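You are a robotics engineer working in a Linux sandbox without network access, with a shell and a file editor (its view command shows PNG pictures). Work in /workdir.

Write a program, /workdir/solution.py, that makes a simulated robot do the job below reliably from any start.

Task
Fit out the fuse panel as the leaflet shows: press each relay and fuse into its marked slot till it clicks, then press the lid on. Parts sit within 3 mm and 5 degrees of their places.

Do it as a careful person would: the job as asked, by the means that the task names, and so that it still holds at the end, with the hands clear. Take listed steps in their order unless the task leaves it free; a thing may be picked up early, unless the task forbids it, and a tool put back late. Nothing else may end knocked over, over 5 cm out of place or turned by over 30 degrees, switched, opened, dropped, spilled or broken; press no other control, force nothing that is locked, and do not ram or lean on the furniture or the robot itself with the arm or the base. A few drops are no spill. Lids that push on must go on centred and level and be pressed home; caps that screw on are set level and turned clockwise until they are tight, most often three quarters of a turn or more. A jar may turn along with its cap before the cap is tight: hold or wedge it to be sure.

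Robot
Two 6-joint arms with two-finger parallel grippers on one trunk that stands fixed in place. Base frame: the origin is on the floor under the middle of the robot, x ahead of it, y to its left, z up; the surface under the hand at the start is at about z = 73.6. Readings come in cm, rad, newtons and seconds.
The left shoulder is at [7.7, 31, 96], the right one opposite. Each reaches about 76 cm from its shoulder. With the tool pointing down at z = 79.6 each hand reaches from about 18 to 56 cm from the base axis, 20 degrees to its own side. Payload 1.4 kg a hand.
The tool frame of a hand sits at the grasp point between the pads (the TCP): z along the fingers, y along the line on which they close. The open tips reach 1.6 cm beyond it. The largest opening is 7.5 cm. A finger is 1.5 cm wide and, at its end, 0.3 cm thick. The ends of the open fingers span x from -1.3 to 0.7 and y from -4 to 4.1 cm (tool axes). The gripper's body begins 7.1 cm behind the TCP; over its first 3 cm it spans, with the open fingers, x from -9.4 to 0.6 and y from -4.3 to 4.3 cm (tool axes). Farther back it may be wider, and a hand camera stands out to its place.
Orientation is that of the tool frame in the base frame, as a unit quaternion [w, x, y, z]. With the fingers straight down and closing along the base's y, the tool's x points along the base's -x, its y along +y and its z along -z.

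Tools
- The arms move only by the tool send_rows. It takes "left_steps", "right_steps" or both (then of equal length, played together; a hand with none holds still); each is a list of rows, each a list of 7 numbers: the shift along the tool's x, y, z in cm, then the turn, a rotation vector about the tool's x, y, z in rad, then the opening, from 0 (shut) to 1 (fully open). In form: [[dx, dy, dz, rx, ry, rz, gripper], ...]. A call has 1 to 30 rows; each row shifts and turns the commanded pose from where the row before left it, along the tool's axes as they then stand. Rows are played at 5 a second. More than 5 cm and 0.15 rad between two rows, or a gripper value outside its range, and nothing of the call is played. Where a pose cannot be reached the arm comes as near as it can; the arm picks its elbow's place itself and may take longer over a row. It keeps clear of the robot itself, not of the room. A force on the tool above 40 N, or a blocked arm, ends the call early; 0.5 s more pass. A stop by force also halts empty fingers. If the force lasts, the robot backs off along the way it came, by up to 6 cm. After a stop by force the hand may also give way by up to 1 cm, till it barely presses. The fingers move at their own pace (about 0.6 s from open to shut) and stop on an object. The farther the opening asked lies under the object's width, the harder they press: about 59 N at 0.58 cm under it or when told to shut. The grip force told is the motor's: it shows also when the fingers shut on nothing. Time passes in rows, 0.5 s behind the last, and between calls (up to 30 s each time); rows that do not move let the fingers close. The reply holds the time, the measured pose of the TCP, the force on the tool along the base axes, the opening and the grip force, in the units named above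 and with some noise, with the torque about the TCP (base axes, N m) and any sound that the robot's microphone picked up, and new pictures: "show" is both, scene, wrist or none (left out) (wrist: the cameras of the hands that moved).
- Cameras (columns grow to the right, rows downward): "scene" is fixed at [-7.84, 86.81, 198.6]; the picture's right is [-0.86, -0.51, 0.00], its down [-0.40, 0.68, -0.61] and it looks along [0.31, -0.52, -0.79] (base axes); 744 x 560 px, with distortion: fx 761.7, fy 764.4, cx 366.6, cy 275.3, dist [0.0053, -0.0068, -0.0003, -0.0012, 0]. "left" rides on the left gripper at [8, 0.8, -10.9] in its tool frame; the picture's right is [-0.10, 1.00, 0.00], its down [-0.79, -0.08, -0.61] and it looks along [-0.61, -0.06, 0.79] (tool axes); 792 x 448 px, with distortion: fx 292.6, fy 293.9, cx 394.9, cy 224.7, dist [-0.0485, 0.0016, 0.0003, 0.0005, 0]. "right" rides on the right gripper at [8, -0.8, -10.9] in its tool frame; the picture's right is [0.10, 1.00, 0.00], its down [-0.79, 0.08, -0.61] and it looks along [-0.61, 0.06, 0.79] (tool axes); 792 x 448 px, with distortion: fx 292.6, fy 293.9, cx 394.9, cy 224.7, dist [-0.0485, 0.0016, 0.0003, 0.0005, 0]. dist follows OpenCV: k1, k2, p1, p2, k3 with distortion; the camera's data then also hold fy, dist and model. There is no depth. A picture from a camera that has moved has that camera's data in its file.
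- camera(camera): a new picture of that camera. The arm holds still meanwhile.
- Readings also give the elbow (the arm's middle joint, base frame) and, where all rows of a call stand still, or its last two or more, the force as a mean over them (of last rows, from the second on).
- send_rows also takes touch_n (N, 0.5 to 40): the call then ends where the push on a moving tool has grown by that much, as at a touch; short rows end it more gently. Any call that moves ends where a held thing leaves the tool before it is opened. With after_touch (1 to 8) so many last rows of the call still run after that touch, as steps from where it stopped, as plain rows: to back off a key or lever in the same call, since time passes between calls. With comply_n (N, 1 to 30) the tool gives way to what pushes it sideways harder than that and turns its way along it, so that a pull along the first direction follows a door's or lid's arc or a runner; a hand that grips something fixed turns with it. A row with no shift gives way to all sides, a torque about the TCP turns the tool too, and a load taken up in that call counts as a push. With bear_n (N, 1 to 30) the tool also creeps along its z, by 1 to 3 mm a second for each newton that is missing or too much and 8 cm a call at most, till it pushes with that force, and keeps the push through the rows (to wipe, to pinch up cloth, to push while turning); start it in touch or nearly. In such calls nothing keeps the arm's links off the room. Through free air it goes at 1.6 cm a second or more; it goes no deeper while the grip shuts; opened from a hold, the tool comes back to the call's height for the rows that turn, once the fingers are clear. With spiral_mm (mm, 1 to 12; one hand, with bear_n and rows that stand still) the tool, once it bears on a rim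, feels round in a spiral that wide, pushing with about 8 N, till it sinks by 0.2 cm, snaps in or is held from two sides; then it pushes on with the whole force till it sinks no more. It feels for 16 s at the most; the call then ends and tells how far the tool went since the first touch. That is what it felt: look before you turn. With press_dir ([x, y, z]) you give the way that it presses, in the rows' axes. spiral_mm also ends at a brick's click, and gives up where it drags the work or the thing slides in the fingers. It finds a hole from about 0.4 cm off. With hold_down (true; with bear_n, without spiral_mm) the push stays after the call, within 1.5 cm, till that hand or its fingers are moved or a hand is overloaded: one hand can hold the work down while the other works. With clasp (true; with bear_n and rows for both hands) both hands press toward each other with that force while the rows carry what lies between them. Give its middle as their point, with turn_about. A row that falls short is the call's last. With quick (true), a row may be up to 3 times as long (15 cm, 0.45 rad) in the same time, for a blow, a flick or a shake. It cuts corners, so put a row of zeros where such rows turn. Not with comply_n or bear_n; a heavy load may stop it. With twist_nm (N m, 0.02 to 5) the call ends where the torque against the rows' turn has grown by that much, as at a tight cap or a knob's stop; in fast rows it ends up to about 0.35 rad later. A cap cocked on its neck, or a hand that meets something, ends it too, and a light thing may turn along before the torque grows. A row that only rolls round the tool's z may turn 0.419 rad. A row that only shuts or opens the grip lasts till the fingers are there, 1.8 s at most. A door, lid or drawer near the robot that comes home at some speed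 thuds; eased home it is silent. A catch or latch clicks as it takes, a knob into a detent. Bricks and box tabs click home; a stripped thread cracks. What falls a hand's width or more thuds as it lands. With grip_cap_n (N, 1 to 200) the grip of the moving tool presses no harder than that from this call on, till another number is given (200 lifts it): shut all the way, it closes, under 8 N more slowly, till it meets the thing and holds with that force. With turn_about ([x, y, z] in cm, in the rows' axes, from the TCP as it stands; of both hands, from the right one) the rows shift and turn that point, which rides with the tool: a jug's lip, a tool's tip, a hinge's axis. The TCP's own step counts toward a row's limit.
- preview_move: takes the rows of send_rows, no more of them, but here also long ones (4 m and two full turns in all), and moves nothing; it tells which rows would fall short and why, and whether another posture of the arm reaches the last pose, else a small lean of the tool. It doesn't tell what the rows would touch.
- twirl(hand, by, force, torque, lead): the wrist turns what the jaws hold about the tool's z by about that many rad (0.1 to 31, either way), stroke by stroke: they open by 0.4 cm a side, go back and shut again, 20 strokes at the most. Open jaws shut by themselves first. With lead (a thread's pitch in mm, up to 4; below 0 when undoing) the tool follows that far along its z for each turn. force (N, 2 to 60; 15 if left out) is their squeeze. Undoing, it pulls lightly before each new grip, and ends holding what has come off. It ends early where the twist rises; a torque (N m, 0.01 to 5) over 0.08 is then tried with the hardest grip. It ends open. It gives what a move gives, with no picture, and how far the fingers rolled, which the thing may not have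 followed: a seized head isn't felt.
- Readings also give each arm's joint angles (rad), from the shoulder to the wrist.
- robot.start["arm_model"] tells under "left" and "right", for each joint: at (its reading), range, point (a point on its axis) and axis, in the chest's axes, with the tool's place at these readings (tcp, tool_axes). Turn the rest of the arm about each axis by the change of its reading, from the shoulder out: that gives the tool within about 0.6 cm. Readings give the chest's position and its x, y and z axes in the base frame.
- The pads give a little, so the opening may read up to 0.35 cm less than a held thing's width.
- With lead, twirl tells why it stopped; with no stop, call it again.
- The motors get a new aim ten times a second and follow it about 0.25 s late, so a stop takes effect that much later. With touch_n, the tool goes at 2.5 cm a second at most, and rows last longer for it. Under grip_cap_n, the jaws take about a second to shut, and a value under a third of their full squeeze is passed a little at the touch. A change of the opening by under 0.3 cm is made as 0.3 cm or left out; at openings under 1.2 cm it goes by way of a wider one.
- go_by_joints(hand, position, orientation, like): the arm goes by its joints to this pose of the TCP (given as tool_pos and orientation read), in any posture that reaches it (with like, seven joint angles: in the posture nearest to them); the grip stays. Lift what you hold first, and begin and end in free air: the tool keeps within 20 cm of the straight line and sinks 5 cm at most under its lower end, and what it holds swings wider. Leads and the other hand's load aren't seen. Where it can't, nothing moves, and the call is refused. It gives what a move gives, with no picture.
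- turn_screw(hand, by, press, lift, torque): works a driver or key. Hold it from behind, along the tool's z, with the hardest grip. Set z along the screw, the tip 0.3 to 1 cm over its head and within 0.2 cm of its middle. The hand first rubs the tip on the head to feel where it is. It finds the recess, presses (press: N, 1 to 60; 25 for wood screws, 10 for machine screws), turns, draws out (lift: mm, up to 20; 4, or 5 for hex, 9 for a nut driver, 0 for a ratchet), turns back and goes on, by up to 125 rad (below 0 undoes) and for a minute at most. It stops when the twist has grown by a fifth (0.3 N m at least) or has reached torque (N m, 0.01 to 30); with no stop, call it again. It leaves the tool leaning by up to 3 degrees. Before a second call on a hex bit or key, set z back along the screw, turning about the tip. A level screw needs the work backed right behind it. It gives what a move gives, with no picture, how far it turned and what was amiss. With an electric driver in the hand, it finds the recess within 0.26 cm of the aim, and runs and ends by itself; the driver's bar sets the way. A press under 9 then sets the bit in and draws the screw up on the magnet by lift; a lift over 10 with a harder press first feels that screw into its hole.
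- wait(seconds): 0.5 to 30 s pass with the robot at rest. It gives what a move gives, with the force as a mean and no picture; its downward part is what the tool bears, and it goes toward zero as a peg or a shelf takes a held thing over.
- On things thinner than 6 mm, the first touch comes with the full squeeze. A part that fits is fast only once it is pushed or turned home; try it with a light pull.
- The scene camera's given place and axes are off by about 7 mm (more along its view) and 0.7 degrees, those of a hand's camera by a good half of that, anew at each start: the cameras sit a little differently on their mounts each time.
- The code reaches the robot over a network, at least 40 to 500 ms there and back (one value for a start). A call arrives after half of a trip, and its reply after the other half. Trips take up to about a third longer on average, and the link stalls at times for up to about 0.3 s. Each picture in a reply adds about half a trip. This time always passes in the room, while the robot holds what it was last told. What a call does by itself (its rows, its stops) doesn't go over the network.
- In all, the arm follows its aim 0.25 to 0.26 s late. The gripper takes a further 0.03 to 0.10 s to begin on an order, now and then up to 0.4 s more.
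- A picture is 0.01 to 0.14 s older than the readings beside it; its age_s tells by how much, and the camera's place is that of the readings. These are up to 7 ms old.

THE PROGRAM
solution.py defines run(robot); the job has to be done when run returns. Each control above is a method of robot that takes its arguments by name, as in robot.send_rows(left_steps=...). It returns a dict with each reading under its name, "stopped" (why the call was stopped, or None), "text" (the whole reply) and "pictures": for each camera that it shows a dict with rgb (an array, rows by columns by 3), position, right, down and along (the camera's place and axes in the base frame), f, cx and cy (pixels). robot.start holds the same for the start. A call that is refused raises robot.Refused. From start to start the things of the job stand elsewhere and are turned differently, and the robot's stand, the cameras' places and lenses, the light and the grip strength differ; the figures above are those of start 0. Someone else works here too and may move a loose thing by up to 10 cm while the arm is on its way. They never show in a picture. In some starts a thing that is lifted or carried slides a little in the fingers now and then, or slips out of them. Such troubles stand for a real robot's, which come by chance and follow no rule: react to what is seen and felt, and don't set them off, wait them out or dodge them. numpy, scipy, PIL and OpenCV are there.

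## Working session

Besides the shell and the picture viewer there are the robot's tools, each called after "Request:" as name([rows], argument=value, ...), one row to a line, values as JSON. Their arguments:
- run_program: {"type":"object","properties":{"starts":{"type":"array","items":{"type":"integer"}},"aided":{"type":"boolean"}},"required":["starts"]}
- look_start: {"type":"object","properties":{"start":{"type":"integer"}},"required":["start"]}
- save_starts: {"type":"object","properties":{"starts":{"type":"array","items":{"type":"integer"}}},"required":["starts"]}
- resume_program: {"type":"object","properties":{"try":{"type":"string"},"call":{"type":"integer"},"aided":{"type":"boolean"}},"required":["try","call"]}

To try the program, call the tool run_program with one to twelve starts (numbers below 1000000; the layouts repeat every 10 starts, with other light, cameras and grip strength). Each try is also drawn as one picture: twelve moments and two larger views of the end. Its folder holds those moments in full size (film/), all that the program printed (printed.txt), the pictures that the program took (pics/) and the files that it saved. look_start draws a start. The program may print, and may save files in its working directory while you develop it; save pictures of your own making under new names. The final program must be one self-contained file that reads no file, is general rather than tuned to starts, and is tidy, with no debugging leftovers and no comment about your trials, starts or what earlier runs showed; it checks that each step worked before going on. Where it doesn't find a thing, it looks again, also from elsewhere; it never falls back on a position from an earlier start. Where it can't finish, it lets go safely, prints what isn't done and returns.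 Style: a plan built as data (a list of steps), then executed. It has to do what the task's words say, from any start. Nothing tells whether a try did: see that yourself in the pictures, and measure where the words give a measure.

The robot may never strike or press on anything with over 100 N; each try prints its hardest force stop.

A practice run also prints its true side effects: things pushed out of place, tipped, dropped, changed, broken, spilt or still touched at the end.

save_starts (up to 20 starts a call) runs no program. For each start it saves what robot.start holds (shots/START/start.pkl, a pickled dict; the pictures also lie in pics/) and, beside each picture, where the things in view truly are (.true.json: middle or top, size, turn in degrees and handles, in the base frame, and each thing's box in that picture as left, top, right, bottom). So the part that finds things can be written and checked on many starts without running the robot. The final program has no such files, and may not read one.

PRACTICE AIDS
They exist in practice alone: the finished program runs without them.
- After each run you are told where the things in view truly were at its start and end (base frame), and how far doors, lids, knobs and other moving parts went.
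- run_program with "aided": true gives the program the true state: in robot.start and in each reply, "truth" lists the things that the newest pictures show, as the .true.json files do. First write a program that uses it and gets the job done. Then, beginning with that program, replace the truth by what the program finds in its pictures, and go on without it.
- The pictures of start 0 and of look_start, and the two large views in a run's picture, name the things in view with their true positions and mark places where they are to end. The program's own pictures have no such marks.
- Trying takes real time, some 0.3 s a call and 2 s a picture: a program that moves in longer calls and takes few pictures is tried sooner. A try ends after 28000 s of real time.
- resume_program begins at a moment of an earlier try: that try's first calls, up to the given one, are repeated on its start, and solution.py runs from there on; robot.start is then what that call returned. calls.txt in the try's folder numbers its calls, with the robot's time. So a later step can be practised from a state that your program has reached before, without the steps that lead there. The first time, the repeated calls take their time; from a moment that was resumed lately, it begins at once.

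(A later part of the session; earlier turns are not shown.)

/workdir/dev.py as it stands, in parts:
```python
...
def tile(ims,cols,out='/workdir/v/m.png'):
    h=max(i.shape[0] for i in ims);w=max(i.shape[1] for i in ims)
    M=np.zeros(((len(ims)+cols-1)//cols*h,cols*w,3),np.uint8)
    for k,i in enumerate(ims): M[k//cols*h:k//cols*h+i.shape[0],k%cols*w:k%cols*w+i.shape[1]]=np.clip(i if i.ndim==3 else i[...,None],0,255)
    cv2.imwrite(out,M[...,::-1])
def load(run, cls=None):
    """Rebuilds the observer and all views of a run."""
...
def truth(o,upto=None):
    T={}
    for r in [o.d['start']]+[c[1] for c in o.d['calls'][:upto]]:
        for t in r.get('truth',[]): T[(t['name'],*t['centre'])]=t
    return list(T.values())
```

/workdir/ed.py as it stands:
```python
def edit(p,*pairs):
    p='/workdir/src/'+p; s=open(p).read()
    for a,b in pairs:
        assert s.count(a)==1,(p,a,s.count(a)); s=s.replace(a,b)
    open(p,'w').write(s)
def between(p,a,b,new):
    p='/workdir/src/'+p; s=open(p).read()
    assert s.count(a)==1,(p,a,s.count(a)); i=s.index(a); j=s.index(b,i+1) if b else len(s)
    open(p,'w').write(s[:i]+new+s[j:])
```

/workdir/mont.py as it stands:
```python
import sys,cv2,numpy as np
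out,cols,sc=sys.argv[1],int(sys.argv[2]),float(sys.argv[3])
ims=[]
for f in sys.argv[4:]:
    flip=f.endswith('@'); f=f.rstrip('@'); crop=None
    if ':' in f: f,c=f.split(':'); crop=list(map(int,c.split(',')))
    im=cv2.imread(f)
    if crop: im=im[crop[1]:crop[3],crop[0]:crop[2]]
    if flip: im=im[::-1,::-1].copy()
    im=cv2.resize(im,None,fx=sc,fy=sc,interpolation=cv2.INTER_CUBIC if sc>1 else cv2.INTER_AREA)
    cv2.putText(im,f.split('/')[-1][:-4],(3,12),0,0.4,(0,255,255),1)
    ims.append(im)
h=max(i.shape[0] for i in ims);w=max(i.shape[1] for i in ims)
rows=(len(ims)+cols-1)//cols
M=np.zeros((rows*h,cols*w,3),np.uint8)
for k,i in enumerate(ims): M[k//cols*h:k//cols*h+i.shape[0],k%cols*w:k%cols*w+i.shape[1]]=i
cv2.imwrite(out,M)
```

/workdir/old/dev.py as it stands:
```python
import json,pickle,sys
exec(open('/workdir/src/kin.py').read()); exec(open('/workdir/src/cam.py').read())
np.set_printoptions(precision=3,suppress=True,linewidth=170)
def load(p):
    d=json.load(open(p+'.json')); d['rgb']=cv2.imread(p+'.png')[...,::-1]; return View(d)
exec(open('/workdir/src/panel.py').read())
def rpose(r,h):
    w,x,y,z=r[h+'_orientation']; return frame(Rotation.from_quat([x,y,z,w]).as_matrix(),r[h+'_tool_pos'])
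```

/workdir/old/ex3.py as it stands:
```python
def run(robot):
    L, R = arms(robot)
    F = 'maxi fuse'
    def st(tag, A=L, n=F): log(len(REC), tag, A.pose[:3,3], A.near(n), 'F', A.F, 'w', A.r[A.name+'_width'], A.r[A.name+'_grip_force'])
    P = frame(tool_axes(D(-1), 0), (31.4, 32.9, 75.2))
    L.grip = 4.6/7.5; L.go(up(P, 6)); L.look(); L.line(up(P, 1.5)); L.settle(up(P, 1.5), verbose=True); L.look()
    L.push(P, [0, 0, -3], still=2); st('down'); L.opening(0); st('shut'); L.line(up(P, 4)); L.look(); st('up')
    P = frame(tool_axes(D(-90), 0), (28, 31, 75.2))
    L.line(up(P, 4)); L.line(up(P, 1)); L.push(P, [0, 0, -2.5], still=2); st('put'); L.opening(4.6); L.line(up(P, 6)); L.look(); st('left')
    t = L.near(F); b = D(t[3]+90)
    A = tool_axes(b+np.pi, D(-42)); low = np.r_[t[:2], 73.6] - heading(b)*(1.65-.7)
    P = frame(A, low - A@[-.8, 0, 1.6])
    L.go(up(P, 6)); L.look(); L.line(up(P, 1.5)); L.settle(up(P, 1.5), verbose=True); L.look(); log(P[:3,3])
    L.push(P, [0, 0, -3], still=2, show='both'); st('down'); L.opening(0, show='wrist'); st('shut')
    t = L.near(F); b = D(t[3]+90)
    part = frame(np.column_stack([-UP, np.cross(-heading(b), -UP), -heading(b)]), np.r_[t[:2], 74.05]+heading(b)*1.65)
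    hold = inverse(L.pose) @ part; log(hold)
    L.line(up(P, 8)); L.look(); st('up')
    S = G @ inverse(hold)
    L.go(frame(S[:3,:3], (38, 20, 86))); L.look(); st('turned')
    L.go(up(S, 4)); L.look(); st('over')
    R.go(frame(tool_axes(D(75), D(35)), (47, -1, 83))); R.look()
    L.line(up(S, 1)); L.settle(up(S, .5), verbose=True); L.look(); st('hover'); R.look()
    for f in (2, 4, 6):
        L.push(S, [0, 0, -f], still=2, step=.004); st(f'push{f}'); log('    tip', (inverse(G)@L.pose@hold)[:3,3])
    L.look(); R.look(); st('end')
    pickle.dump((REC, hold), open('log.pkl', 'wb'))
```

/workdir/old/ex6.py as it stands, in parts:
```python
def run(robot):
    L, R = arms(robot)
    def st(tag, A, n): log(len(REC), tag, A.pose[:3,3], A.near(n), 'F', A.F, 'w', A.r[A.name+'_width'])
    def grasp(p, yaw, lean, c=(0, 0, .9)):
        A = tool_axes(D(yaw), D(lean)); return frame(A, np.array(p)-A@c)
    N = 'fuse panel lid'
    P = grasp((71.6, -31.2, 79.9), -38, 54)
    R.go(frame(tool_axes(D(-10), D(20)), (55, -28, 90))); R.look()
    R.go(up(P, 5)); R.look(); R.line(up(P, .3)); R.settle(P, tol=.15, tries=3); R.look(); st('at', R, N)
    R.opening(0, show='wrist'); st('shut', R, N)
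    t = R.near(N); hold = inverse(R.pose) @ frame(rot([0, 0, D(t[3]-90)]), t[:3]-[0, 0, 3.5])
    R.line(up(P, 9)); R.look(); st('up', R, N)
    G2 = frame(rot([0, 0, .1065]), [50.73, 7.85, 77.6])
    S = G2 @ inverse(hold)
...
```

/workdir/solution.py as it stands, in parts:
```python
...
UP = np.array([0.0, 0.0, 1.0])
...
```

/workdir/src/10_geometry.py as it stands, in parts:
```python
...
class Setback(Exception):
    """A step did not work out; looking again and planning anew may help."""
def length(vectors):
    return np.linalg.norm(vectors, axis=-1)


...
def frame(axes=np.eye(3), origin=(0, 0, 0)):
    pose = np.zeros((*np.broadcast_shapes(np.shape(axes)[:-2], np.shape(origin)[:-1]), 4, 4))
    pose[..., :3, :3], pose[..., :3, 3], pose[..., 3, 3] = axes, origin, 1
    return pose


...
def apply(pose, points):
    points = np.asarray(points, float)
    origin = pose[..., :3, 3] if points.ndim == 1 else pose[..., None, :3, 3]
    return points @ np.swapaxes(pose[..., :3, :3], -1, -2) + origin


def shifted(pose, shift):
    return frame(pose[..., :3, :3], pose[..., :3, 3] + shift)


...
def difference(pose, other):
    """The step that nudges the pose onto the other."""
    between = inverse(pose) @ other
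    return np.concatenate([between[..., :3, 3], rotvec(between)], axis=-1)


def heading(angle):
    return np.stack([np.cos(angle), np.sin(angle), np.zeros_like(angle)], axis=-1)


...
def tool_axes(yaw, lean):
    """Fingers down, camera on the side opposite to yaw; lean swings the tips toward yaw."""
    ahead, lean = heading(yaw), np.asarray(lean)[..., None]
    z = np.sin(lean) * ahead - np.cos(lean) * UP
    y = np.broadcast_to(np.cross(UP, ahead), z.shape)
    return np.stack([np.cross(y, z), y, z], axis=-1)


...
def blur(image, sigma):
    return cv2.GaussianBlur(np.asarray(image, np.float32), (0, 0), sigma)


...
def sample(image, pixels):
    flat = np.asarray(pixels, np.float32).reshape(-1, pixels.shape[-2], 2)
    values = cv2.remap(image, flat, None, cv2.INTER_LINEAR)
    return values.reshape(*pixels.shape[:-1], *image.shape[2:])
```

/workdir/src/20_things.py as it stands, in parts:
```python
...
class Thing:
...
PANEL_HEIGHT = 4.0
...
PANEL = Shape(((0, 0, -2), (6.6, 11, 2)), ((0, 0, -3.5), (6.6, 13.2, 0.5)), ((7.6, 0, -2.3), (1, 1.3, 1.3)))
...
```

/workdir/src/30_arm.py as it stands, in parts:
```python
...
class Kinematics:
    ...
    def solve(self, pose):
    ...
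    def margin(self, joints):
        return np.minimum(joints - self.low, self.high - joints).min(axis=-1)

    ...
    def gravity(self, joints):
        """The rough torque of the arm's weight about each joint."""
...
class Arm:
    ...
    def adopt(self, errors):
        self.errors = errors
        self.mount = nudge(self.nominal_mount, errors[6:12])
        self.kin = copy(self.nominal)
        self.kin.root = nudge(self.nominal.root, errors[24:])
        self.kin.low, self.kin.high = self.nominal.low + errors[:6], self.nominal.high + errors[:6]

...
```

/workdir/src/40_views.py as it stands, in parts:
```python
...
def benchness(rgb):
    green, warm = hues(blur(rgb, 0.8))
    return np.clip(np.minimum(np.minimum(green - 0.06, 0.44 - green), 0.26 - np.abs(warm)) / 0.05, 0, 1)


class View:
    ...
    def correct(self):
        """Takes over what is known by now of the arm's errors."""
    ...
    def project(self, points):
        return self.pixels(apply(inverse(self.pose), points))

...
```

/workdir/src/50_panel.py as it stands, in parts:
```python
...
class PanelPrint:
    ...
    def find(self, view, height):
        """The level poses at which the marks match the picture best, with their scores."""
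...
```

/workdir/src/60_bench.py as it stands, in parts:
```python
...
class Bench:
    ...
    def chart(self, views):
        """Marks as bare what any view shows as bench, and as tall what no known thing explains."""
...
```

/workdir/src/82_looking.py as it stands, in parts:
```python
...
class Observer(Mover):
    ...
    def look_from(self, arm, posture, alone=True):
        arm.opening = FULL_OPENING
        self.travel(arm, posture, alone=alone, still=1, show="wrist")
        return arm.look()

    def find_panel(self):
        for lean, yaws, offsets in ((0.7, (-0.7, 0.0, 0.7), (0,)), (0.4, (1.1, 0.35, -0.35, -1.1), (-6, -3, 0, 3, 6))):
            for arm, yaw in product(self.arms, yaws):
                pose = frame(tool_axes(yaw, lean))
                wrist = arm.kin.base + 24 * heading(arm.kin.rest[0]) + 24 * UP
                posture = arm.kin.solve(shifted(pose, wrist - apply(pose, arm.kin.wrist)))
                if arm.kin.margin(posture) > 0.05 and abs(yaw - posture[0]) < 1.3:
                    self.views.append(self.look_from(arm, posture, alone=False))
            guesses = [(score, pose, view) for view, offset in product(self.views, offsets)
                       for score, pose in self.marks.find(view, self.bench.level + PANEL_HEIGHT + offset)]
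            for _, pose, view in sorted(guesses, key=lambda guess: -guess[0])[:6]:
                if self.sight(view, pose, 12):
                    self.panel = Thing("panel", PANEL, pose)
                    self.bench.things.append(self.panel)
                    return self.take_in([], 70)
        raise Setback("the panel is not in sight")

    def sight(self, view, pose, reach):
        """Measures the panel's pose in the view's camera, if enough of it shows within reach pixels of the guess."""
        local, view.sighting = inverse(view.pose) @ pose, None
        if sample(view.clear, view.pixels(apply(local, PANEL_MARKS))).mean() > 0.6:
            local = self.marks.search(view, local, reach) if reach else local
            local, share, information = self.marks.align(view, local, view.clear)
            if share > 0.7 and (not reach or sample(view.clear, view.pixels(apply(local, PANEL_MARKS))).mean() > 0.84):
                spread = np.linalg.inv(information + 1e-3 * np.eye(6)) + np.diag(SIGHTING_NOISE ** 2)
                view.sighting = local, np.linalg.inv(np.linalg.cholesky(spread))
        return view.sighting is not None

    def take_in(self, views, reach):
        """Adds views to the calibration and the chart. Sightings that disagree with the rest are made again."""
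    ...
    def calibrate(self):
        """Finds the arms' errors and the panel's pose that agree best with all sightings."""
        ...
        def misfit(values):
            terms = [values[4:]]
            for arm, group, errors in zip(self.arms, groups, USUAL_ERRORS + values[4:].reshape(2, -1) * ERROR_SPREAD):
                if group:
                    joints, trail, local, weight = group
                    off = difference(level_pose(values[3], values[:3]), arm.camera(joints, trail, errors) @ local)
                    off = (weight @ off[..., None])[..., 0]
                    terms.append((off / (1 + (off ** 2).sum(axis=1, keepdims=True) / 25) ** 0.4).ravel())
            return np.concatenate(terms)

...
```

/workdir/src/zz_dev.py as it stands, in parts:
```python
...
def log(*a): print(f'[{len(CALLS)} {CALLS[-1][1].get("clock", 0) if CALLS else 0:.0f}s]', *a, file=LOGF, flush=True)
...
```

```bash
cd /workdir && python3 - <<'E'
from ed import *
between('82_looking.py','    def find_panel(self):','    def sight(','''    def find_panel(self):
        for lean, yaws in ((0.7, (-0.7, 0.0, 0.7)), (0.35, (1.1, 0.35, -0.35, -1.1)), (0.9, (-0.9, -0.2, 0.2, 0.9))):
            for arm, yaw in product(self.arms, yaws):
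                pose = frame(tool_axes(yaw, lean))
                wrist = arm.kin.base + 24 * heading(arm.kin.rest[0]) + 24 * UP
                posture = arm.kin.solve(shifted(pose, wrist - apply(pose, arm.kin.wrist)))
                if arm.kin.margin(posture) > 0.05 and abs(yaw - posture[0]) < 1.3:
                    self.views.append(self.look_from(arm, posture, alone=False))
            if self.spot_panel():
                return self.take_in([], 70)
        raise Setback("the panel is not in sight")

    def spot_panel(self):
        for offset in (0, 3, -3, 6, -6):
            guesses = [(score, pose, view) for view in self.views
                       for score, pose in self.marks.find(view, self.bench.level + PANEL_HEIGHT + offset)]
            for _, pose, view in sorted(guesses, key=lambda guess: -guess[0])[:4]:
                if self.sight(view, pose, 12):
                    self.panel = Thing("panel", PANEL, pose)
                    self.bench.things.append(self.panel)
                    self.calibrate()
                    return True
        return False

''')
E
cat > t2.py <<'E'
from dev import *
from multiprocessing import Pool
cv2.setNumThreads(1)
def f(run):
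    t=time.time();o=load(run); V=[view(o,r) for r in o.d['views']]
    o.views=V[:14]; assert o.spot_panel()
    o.take_in([],70)
    for v in V[14:]: v.correct()
    o.take_in(V[14:],40)
    off=np.array([difference(o.panel.pose,v.pose@v.sighting[0]) for v in V if v.sighting])*[1,1,1,57,57,57]
    print(run,len(off),o.panel.place,np.sqrt((off**2).mean(0)),o.bench.level-min(t['foot_top_z'][0] for t in truth(o)),time.time()-t,flush=True)
    return run,(o.panel.pose,[a.errors for a in o.arms])
with Pool(2) as p: pickle.dump(dict(p.map(f,[d.split('/')[1] for d in sorted(glob.glob('runs/01[01]_*/log.pkl'))])),open('v/calib.pkl','wb'))
E
python3 t2.py
cat >> dev.py <<'E'
def calibrated(run,cls=None):
    G,E=pickle.load(open('/workdir/v/calib.pkl','rb'))[run]
    o=load(run,cls)
    for a,e in zip(o.arms,E): a.adopt(e)
    o.views=[view(o,r,False) for r in o.d['views']]
    o.panel=Thing('panel',PANEL,G); o.bench.things.append(o.panel); o.bench.level=G[2,3]-4; o.bench.chart(o.views)
    return o
E
cat > t1.py <<'E'
from dev import *
import matplotlib; matplotlib.use('Agg'); import matplotlib.pyplot as plt
E
python3 t1.py
```

```text
010_start0 26 [50.5   8.04 77.87] [0.04 0.05 0.04 0.08 0.13 0.05] 0.265975307344803 13.946047306060791
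011_start12 22 [66.59 -0.35 79.25] [0.14 0.05 0.15 0.08 0.16 0.08] 0.24998168742502003 19.929718255996704
011_start1 25 [ 51.44 -34.88  79.37] [0.03 0.03 0.03 0.07 0.14 0.05] 0.3744889989148845 13.268749475479126
011_start2 22 [51.77 -0.27 78.3 ] [0.12 0.05 0.07 0.09 0.13 0.06] -0.004574567844201738 14.469018936157227
011_start3 27 [ 48.87 -12.3   77.78] [0.03 0.03 0.03 0.08 0.13 0.06] 0.38433614942931627 14.233185291290283
011_start5 28 [50.72 -4.6  77.36] [0.02 0.03 0.04 0.1  0.13 0.06] 0.0634716387707357 14.569803714752197
011_start4 27 [32.23 55.67 79.04] [0.04 0.04 0.04 0.08 0.15 0.08] 0.3396272264084388 14.543276309967041
011_start6 26 [ 49.83 -20.01  77.39] [0.05 0.04 0.04 0.06 0.1  0.07] 0.18741146117238827 16.22693634033203
011_start7 24 [51.42  4.93 77.78] [0.04 0.04 0.05 0.06 0.1  0.05] 0.08089797532028342 13.66329836845398
011_start8 19 [66.89 -1.85 78.84] [0.05 0.05 0.05 0.05 0.09 0.1 ] 0.4420628471029744 12.998265504837036Traceback (most recent call last):
  File "/workdir/t1.py", line 2, in <module>
    import matplotlib; matplotlib.use('Agg'); import matplotlib.pyplot as plt
    ^^^^^^^^^^^^^^^^^
ModuleNotFoundError: No module named 'matplotlib'
```

```bash
cd /workdir && grep -h "!!" runs/011_*/log.txt | cut -c1-200; cat > t1.py <<'E'
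from dev import *
for run in ('011_start12','011_start2'):
    o=calibrated(run)
    for i,v in enumerate(o.views):
        if o.sight(v,o.panel.pose,12):
            d=difference(o.panel.pose,v.pose@v.sighting[0])*[1,1,1,57,57,57]
            if length(d[:3])>.15: print(run,i,v.arm.name,d,v.joints,v.sighting[0][:3,3], np.sqrt(np.diag(np.linalg.inv(v.sighting[1].T@v.sighting[1])))[:3])
R=[]
for run in pickle.load(open('v/calib.pkl','rb')):
    o=calibrated(run)
    T=[t for t in truth(o) if t['name'] in('relay','maxi fuse','fuse panel lid','fuse stand')]
    for v in o.views:
        b=benchness(v.rgb)>.9; lev=np.median(v.rgb[b][:,1]); im=blur(v.rgb,1)
        for k,t in enumerate(T):
            p=np.array([*t['centre'][:2],t['foot_top_z'][1]+.2]); 
            if t['name']=='maxi fuse': p-=.6*heading(np.radians(t['yaw']+90))
            if t['name']=='relay': p-=.6*heading(np.radians(t['yaw']))
            if 'lid' in t['name']: p+=7*heading(np.radians(t['yaw']))
            ray=v.pose[:3,3]-p; px=v.project(p[None])
            if length(ray)<50 and ray[2]/length(ray)>.5 and sample(cv2.erode(v.clear,np.ones((15,15)),borderValue=0),px)[0]>0:
                R.append((run,k,t['name'],*sample(im,px)[0],lev,ray[2]/length(ray)))
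pickle.dump(R,open('v/col.pkl','wb'))
im=np.zeros((900,1500,3),np.uint8)+30
for r in R:
    c=np.array(r[3:6],np.float32); h,s,vv=cv2.cvtColor(c[None,None]/255,cv2.COLOR_RGB2HSV)[0,0]
    h=(h+30)%360
    cv2.circle(im,(int(h*4),int(440-s*400)),2,c.tolist(),-1)
    cv2.circle(im,(int(h*4),int(890-c.max()/r[6]*150)),2,c.tolist(),-1)
for h in range(0,360,30): cv2.putText(im,str(h-30),(h*4,12),0,.4,(255,255,255)); im[::3,h*4]=90
for s in np.arange(0,1.1,.25): im[int(440-s*400),::3]=90
for s in (0,1,2): im[890-s*150,::3]=90
tile([im],1); print(np.percentile([r[6] for r in R],[0,10,50,90,100]))
E
python3 t1.py
```

```text
[25 83s]   !! None ['left hand out of reach, approached as far as the arm can: row 10 (row 10: joint 4 at its end (1 is at the shoulder); short by 1.9 cm and 0.052 rad)']
[26 84s]   !! None ['left hand out of reach, approached as far as the arm can: row 2 (row 2: joint 4 at its end (1 is at the shoulder); short by 1.9 cm and 0.052 rad)']
[4 16s]   !! None ['left hand out of reach, approached as far as the arm can: row 12 (row 12: joint 4 at its end (1 is at the shoulder); short by 0.4 cm and 0.017 rad)']
[11 46s]   !! None ['left hand out of reach, approached as far as the arm can: row 17 (row 17: joint 4 at its end (1 is at the shoulder); short by 0.6 cm and 0.035 rad)']
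[22 84s]   !! None ['left hand out of reach, approached as far as the arm can: row 6 (row 6: joint 4 at its end (1 is at the shoulder); short by 1.4 cm and 0.105 rad)']
[24 91s]   !! None ['left hand out of reach, approached as far as the arm can: row 13 (row 13: joint 4 at its end (1 is at the shoulder); short by 0.8 cm and 0.052 rad)']
[9 35s]   !! None ['the left forearm leant on something, up to 15 N']
011_start12 17 left [-0.32 -0.08  0.42  0.14 -0.4   0.05] [-0.42  0.91  0.54  1.74 -0.15  1.53] [19.05 -7.04 23.03] [0.04 0.04 0.06]
011_start12 18 left [-0.35 -0.08  0.32  0.16 -0.35 -0.11] [-0.3   0.99  0.61  1.23 -0.25  0.99] [ 3.68 -1.05 27.93] [0.04 0.04 0.06]
011_start12 19 left [-0.34 -0.01  0.41  0.02 -0.32 -0.04] [-0.26  1.    0.65  1.16 -0.66  1.08] [ 7.89 -6.49 21.16] [0.04 0.04 0.06]
011_start12 22 left [-0.23 -0.05  0.19  0.03 -0.11 -0.03] [-0.26  0.89  0.7   1.18  0.15 -0.61] [-14.43  -8.23  21.48] [0.04 0.04 0.06]
011_start2 16 left [-0.11 -0.06  0.09 -0.1  -0.   -0.07] [-0.54  0.93  0.61  1.55  0.41 -0.73] [-9.84 -6.31 19.05] [0.04 0.04 0.06]
[ 48.  65.  88. 107. 129.]
```

View /workdir/v/m.png

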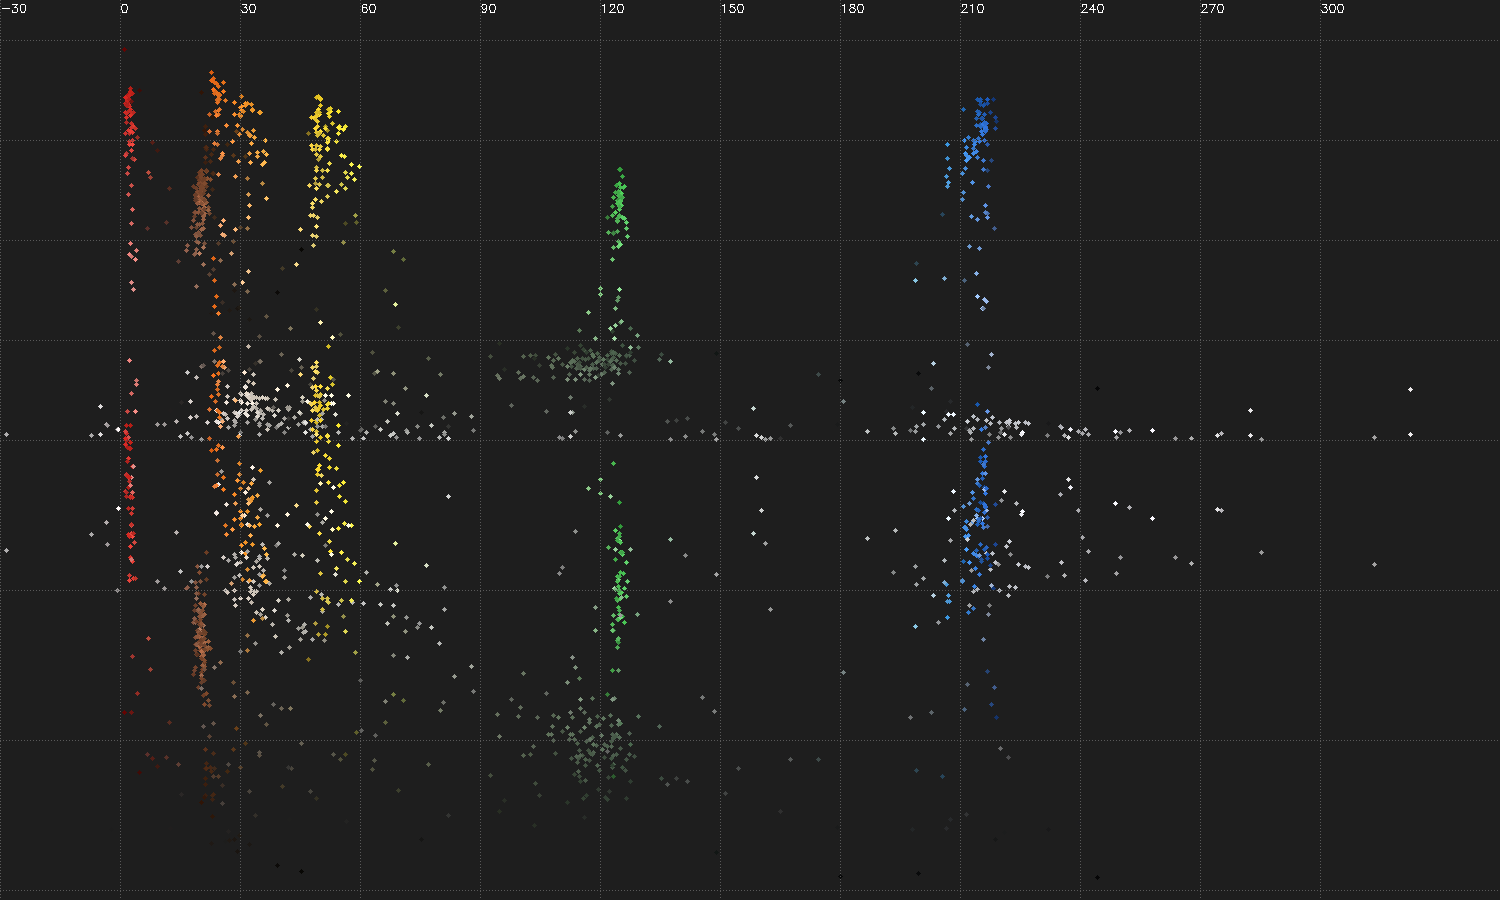

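```bash
cd /workdir && grep -l "leant" runs/011_*/log.txt; ls runs/011_start12/film; python3 mont.py v/m.png 3 0.7 $(ls runs/011_start12/film/*.png | sed -n '3p;4p;5p;7p;8p;9p')
```

```text
runs/011_start3/log.txt
00_0s.png
01_12s.png
02_18s.png
03_30s.png
04_38s.png
05_50s.png
06_58s.png
07_72s.png
08_80s.png
09_95s.png
10_106s.png
11_119s.png
```

View /workdir/v/m.png

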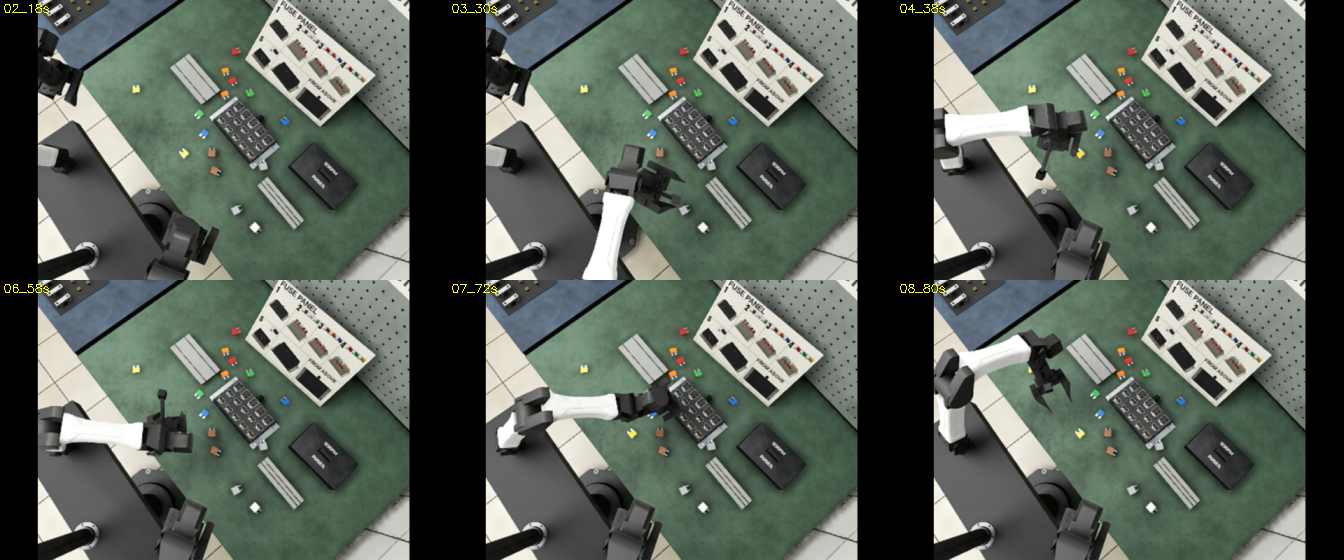

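```bash
cd /workdir && sed -i 's|keepdims=True) / 25) \*\* 0.4)|keepdims=True) / 25) ** 0.25)|' src/82_looking.py && sed -i 's|,time.time()-t,flush=True)|,time.time()-t,"\\n",*[((a.errors-USUAL_ERRORS)/ERROR_SPREAD).round(1)[6:] for a in o.arms],flush=True)|' t2.py && python3 t2.py
```

```text
010_start0 26 [50.5   8.04 77.87] [0.04 0.05 0.04 0.08 0.13 0.05] 0.26836362199767905 16.30023193359375 
 [-0.4 -0.2 -0.1  0.3  0.7  0.5  0.  -0.2 -0.  -0.4  0.7  0.   0.3  0.1  0.1  0.1  0.6 -0.9  0.   0.9  0.1  0.1 -0.7  0. ] [ 0.3 -0.2  1.1  0.4 -0.2 -0.1 -0.   0.  -0.3 -0.4  0.4 -0.  -0.3  0.1  0.1  0.4  0.3  0.3 -0.  -0.9 -0.1  0.2  0.2  0. ]
011_start12 22 [66.42 -0.   79.25] [0.1  0.07 0.11 0.08 0.14 0.11] 0.2507208776703038 21.475706577301025 
 [-0.2 -0.7  0.7  0.3 -0.6 -0.7 -0.   1.8 -0.4 -1.5  0.2 -0.  -1.9  0.   0.1 -0.3 -0.3  0.7 -0.1 -0.7  0.3  0.7  0.2 -0. ] [ 0.9 -1.  -0.1  1.2  0.4  0.2  0.  -0.   0.   0.2  0.1  0.  -0.   0.   0.  -0.8  0.4 -0.3  0.1  0.7 -0.3  0.  -0.4 -0. ]
011_start1 25 [ 51.45 -34.88  79.38] [0.03 0.03 0.03 0.07 0.14 0.05] 0.3771237959646214 15.119718790054321 
 [-0.1 -1.1  0.5  1.6 -0.2 -0.   0.   0.  -0.2 -0.   0.3  0.   0.4  0.   0.  -0.2  0.  -0.7  0.  -0.6 -0.  -0.5  1.   0. ] [-0.3 -0.1 -1.5  0.4 -0.7 -0.5 -0.   0.2  0.5  0.8  0.5 -0.   0.1  0.   0.  -0.8 -0.3 -0.1 -0.   0.6  0.  -0.2 -1.3  0. ]
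011_start2 22 [51.75 -0.25 78.32] [0.11 0.05 0.07 0.09 0.13 0.06] 0.0177695503967783 15.216273784637451 
 [ 0.4  0.   0.6  1.3  0.5 -0.  -0.   0.5  0.   0.2  0.6  0.  -0.8  0.   0.  -0.   0.2 -0.4 -0.1 -0.2  0.6  0.7 -0.4 -0. ] [ 0.7  0.5  0.2 -1.   0.4  0.1 -0.  -0.1  0.4  0.3 -0.   0.  -0.   0.1  0.1  0.   0.3 -0.1  0.1  0.2 -0.6 -0.   0.1 -0. ]
011_start3 27 [ 48.87 -12.3   77.79] [0.03 0.03 0.03 0.08 0.13 0.06] 0.3852482366698524 16.270690202713013 
 [ 0.7  0.6 -2.1  0.7  1.1  0.6  0.   0.  -0.3  0.4  0.1 -0.  -0.   0.1  0.1  0.3  0.2 -0.9 -0.1 -0.3  0.7  0.1  0.1 -0. ] [-0.2  0.4 -0.1  1.2 -0.1 -0.2 -0.  -0.1  0.5  0.9  0.3  0.   0.3  0.   0.   0.4 -0.4 -0.5  0.1  0.3 -0.7 -0.4  0.8 -0. ]
011_start5 28 [50.72 -4.61 77.36] [0.02 0.03 0.04 0.1  0.13 0.06] 0.06057766639733586 16.604897022247314 
 [-0.3 -0.7  0.4 -0.6  1.3  0.8  0.   0.3 -0.5 -0.2  1.   0.   0.2  0.   0.  -0.8  0.6 -0.4 -0.   1.4  0.4  0.7 -0.7 -0. ] [ 0.6 -0.3 -0.2 -1.3  0.1  0.2  0.   0.1  1.1  0.9  0.3 -0.  -0.1  0.1  0.1 -0.4 -0.1 -0.3  0.  -1.4 -0.4 -0.1  0.7 -0. ]
011_start4 27 [32.23 55.68 79.04] [0.04 0.04 0.04 0.08 0.15 0.08] 0.3400519297846927 15.282531261444092 
 [ 0.6 -0.2 -2.3  0.3 -0.2 -0.2  0.  -0.3  0.2  0.6  0.6  0.  -0.1  0.1  0.1  0.4  0.3 -0.6  0.  -0.2 -0.5  0.1 -0.5  0. ] [-0.4  0.8 -0.4  0.   0.6  0.6  0.   0.2  0.4  0.7 -0.1  0.  -0.1 -0.   0.  -0.5  0.3 -0.7 -0.   0.2  0.5 -0.2 -0.2  0. ]
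011_start6 26 [ 49.84 -20.04  77.36] [0.05 0.04 0.04 0.06 0.1  0.07] 0.16206992901327055 16.184579133987427 
 [ 1.  -0.6  0.9 -0.1  0.3  0.5 -0.  -0.1  0.4  0.4 -0.2  0.   0.2  0.   0.   0.6 -0.4 -0.5  0.   0.9  0.4  1.8 -0.7  0. ] [-0.4  0.8 -1.4  0.5  0.4  0.2 -0.   0.   0.9  1.2 -0.1 -0.   0.2  0.1  0.1 -0.6  0.2 -0.1 -0.  -0.9 -0.4  0.1 -0.5  0. ]
011_start7 24 [51.42  4.93 77.78] [0.04 0.04 0.05 0.06 0.1  0.05] 0.07592768648501647 15.339967966079712 
 [-0.3 -1.   1.2 -0.  -1.1 -0.9  0.  -0.3 -0.  -0.2  0.4  0.  -0.2  0.1  0.  -0.5 -0.2 -0.7  0.1  0.4 -0.2  0.8 -0.2  0. ] [ 0.  -0.5 -1.5 -0.4 -0.7 -0.6  0.   0.4 -0.4 -0.1  0.3 -0.   0.2  0.   0.   0.2  0.3 -0.2 -0.1 -0.4  0.2 -0.9 -0.5  0. ]
011_start8 19 [66.89 -1.84 78.84] [0.05 0.05 0.05 0.05 0.09 0.1 ] 0.4431467147881989 15.7647066116333 
 [-0.4 -0.3 -0.2 -0.4  0.5 -0.   0.   0.1  0.1  0.   0.2  0.   0.3  0.   0.  -0.4 -0.2 -0.7 -0.   4.   0.2  0.7 -1.3  0. ] [-1.   0.2 -0.2 -0.4  0.1  0.7  0.   0.7 -0.   0.6  0.5 -0.  -0.1  0.1  0.1  0.4  0.8 -0.1  0.  -4.  -0.2 -0.7  0.6 -0. ]
```

```bash
cd /workdir && cat > t1.py <<'E'
from dev import *
for run in ('011_start12','011_start2','011_start8'):
    o=calibrated(run); print(run,o.bench.chest[:3],[a.errors[:6]*57.3 for a in o.arms],[a.nominal.base for a in o.arms],[a.nominal.links for a in o.arms])
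    for i,v in enumerate(o.views):
        if o.sight(v,o.panel.pose,0) and (v.arm.name=='left' or '8' in run):
            d=difference(o.panel.pose,v.pose@v.sighting[0])*[1,1,1,57,57,57]
            print(i,v.arm.name,d,v.joints,v.arm.nominal.gravity(v.joints)[1:4],v.trail[:4])
E
python3 t1.py
```

```text
011_start12 [[ 1.   -0.    0.   -0.01]
 [ 0.    1.    0.   -0.  ]
 [ 0.    0.    1.   96.  ]] [array([-2.55, -2.1 ,  2.05, -5.58,  0.8 , -3.25]), array([-1.87,  0.55, -0.03,  2.78, -1.39,  0.07])] [array([ 5.98, 30.  , 96.  ]), array([  6., -30.,  96.])] [array([ 2.  , 26.4 , 25.22,  7.4 ]), array([ 2.  , 26.4 , 25.22,  7.4 ])]
0 left [ 0.17 -0.23 -0.1   0.12 -0.39 -0.02] [0.6  0.08 1.51 1.54 0.02 0.59] [5.5  4.84 0.02] [-0.91  0.24 -0.73  0.45]
11 left [ 0.1   0.03 -0.09 -0.06 -0.14  0.2 ] [-0.08  0.46  1.07  1.5  -0.31 -1.54] [8.45 4.96 0.15] [ 1. -1.  1. -1.]
15 left [ 0.18 -0.   -0.01 -0.1  -0.01 -0.11] [-0.66  0.46  1.31  1.41  0.42  1.59] [ 8.2   4.68 -0.05] [-1. -1.  1.  1.]
16 left [ 0.22 -0.06 -0.08  0.04  0.18 -0.16] [-0.73  0.72  0.9   1.69  0.47  1.29] [ 9.8   4.6  -0.21] [-1.  1. -1.  1.]
17 left [-0.1  -0.04  0.25  0.16 -0.16  0.11] [-0.42  0.91  0.54  1.74 -0.15  1.53] [10.97  4.72 -0.06] [ 1.  1. -1.  1.]
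18 left [-0.15 -0.03  0.15  0.11 -0.12 -0.08] [-0.3   0.99  0.61  1.23 -0.25  0.99] [11.82  5.24  0.42] [ 1.  1.  1. -1.]
19 left [-0.14  0.04  0.21 -0.02 -0.06 -0.02] [-0.26  1.    0.65  1.16 -0.66  1.08] [11.87  5.21  0.41] [ 1.  1.  1. -1.]
20 left [ 0.03 -0.   -0.16 -0.1  -0.01 -0.18] [-0.43  0.76  1.15  0.43  0.21 -0.01] [10.96  5.5   0.96] [-1. -1.  1. -1.]
21 left [ 0.11  0.   -0.17 -0.04  0.14 -0.1 ] [-0.57  0.81  0.74  1.04  0.51 -0.42] [11.23  5.5   0.68] [-1.  1. -1.  1.]
22 left [-0.13  0.03  0.03 -0.02 -0.02  0.02] [-0.26  0.89  0.7   1.18  0.15 -0.61] [11.45  5.3   0.49] [ 1.  1. -1.  1.]
23 left [-0.04  0.04 -0.1  -0.14  0.24  0.13] [ 0.08  0.65  1.2   1.6  -0.67 -1.25] [ 9.05  4.26 -0.37] [ 1. -1.  1.  1.]
011_start2 [[ 1.   -0.    0.    0.02]
 [ 0.    1.    0.   -0.01]
 [ 0.    0.    1.   96.02]] [array([-2.85,  0.01,  0.45, -5.31,  0.66, -2.74]), array([-2.33,  0.44,  0.03,  2.36, -1.51,  0.03])] [array([ 6.  , 29.99, 96.02]), array([  6.03, -30.01,  96.02])] [array([ 2.  , 26.4 , 25.22,  7.39]), array([ 2.  , 26.4 , 25.22,  7.39])]
2 left [ 0.03  0.03 -0.01  0.2  -0.23 -0.03] [-0.46 -0.26  1.52  1.38 -0.02  0.04] [3.23 5.24 0.65] [ 1. -1.  1. -1.]
3 left [ 0.07  0.08 -0.03  0.08 -0.18  0.07] [-0.6  -0.12  1.38  1.63  0.44 -1.04] [4.   4.92 0.33] [-1.  1. -1.  1.]
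5 left [ 0.02 -0.04 -0.05 -0.11  0.12 -0.11] [-0.53  0.51  1.    1.72 -0.22 -0.81] [ 8.52  4.7  -0.11] [-1.  1. -1. -1.]
9 left [ 0.01  0.02 -0.06  0.25  0.3   0.01] [-0.69  0.58  0.7   1.72  0.63  1.62] [9.14 4.79 0.17] [-1.  1. -1.  1.]
12 left [ 0.02 -0.   -0.02 -0.05  0.04 -0.02] [-0.55  0.51  1.31  0.91  0.32 -0.67] [9.07 5.21 0.54] [-1.  1. -1. -1.]
13 left [ 0.03  0.01 -0.03  0.    0.08  0.03] [-0.66  0.85  0.96  0.99  0.65 -0.8 ] [11.04  5.09  0.42] [-1.  1. -1.  1.]
14 left [ 0.02  0.    0.02 -0.12  0.    0.1 ] [-0.64  0.71  1.35  0.48  0.73 -0.72] [10.07  4.95  0.69] [ 1. -1.  1. -1.]
15 left [-0.48 -0.06  0.29 -0.06 -0.36 -0.05] [-0.36  1.01  0.53  1.42 -0.03 -0.52] [11.74  5.06  0.25] [ 1.  1. -1.  1.]
16 left [-0.09 -0.07  0.09 -0.1   0.03 -0.07] [-0.54  0.93  0.61  1.55  0.41 -0.73] [11.2   4.89  0.08] [-1. -1.  1.  1.]
17 left [-0.01  0.03 -0.02  0.01 -0.06 -0.08] [-0.44  0.43  1.68  0.42 -0.37  0.44] [8.18 4.92 0.77] [ 1. -1.  1. -1.]
18 left [ 0.02  0.01  0.01 -0.03  0.09 -0.02] [-0.45  0.56  1.28  1.22 -0.52  1.02] [8.96 4.75 0.11] [-1.  1. -1.  1.]
19 left [-0.02 -0.04 -0.01  0.04  0.04  0.08] [-0.77  0.6   1.24  1.49  0.17  1.19] [ 8.85  4.38 -0.26] [-1.  1.  1. -1.]
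011_start8 [[ 1.    0.    0.   -0.02]
 [-0.    1.    0.   -0.  ]
 [ 0.    0.    1.   96.  ]] [array([ 0.52,  0.78,  0.11, -0.  , -2.13, -4.96]), array([-0.81, -0.71,  0.58, -0.03,  2.21,  3.82])] [array([ 5.98, 30.  , 96.  ]), array([  5.98, -30.  ,  96.  ])] [array([ 2.  , 26.4 , 25.23,  7.4 ]), array([ 2.  , 26.4 , 25.23,  7.4 ])]
0 left [ 0.13 -0.18 -0.11  0.01 -0.16 -0.14] [0.47 0.1  1.5  1.54 0.02 0.47] [5.63 4.83 0.01] [ 0.06 -0.19 -0.44 -0.02]
7 left [ 0.   -0.   -0.05 -0.07 -0.06  0.09] [-0.58  0.41  1.28  1.28  0.54  1.63] [8.15 5.   0.22] [ 1. -1.  1. -1.]
10 right [-0.05 -0.01 -0.02  0.07 -0.01  0.02] [ 0.69  0.31  1.46  1.65 -0.47 -0.83] [ 6.78  4.38 -0.34] [ 1. -1.  1.  1.]
14 right [ 0.04  0.05 -0.02 -0.01  0.05  0.03] [ 0.55  0.81  0.91  1.43 -0.33 -1.5 ] [10.47  4.74 -0.02] [ 1.  1.  1. -1.]
16 right [ 0.    0.03 -0.06 -0.    0.02 -0.05] [ 0.25  0.81  0.97  1.36  0.11 -1.84] [10.43  4.71 -0.  ] [-1. -1.  1. -1.]
17 right [ 0.01 -0.02 -0.05 -0.07 -0.01 -0.09] [ 0.3   0.85  0.95  0.85  0.36 -0.36] [11.27  5.33  0.63] [ 1.  1. -1. -1.]
18 right [-0.04 -0.04  0.03 -0.02  0.02 -0.1 ] [ 0.25  0.81  1.04  0.71 -0.13  0.08] [11.1   5.37  0.74] [-1. -1.  1. -1.]
19 right [-0.02  0.03 -0.03 -0.01  0.12 -0.04] [ 0.31  1.03  0.59  1.05 -0.18  0.03] [12.2   5.43  0.62] [ 1.  1. -1.  1.]
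20 right [-0.    0.01  0.05 -0.09 -0.03 -0.16] [ 0.34  0.81  1.14  0.65 -0.45  0.61] [10.86  5.17  0.68] [ 1. -1.  1. -1.]
21 right [ 0.   -0.03  0.08 -0.05 -0.16 -0.21] [ 0.46  0.76  1.37  0.14 -0.51  0.44] [10.5   5.08  0.99] [ 1. -1.  1. -1.]
22 right [ 0.05  0.03  0.06  0.03 -0.13  0.03] [-0.11  0.88  0.96  1.25  0.74  1.41] [10.77  4.71  0.06] [-1.  1. -1.  1.]
23 left [ 0.08 -0.02  0.06  0.06 -0.04  0.04] [-0.52  0.81  0.83  1.02 -0.27  0.94] [11.16  5.42  0.61] [-1.  1. -1. -1.]
24 left [-0.01 -0.01 -0.    0.06  0.18  0.1 ] [-0.55  0.9   0.57  1.31 -0.34  0.75] [11.45  5.27  0.47] [-1.  1. -1.  1.]
25 left [-0.03  0.    0.03 -0.02 -0.01 -0.04] [-0.66  0.75  1.06  0.6   0.11  0.04] [10.97  5.57  0.89] [-1. -1.  1. -1.]
26 left [ 0.   -0.   -0.04 -0.01 -0.02 -0.02] [-0.47  0.76  1.16  0.33  0.27 -0.07] [10.98  5.57  1.04] [ 1.   -0.49  1.   -1.  ]
27 left [-0.01  0.03 -0.03  0.08 -0.05  0.06] [-0.71  0.93  0.79  0.96  0.77 -0.74] [11.62  5.31  0.55] [-1.  1. -1.  1.]
28 left [ 0.03  0.01  0.03 -0.02 -0.06  0.06] [-0.32  0.6   1.19  1.31 -0.42 -1.53] [9.22 4.77 0.06] [ 1. -1.  1.  1.]
29 left [ 0.   -0.02 -0.03 -0.01  0.05  0.05] [-0.29  0.63  1.12  1.42 -0.46 -1.53] [ 9.37  4.7  -0.04] [ 1.  1. -1.  1.]
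30 left [-0.04 -0.03  0.06  0.03  0.06  0.21] [-1.    0.68  1.05  1.43  0.59  1.32] [ 9.69  4.74 -0.02] [-1.  1. -1.  1.]
```

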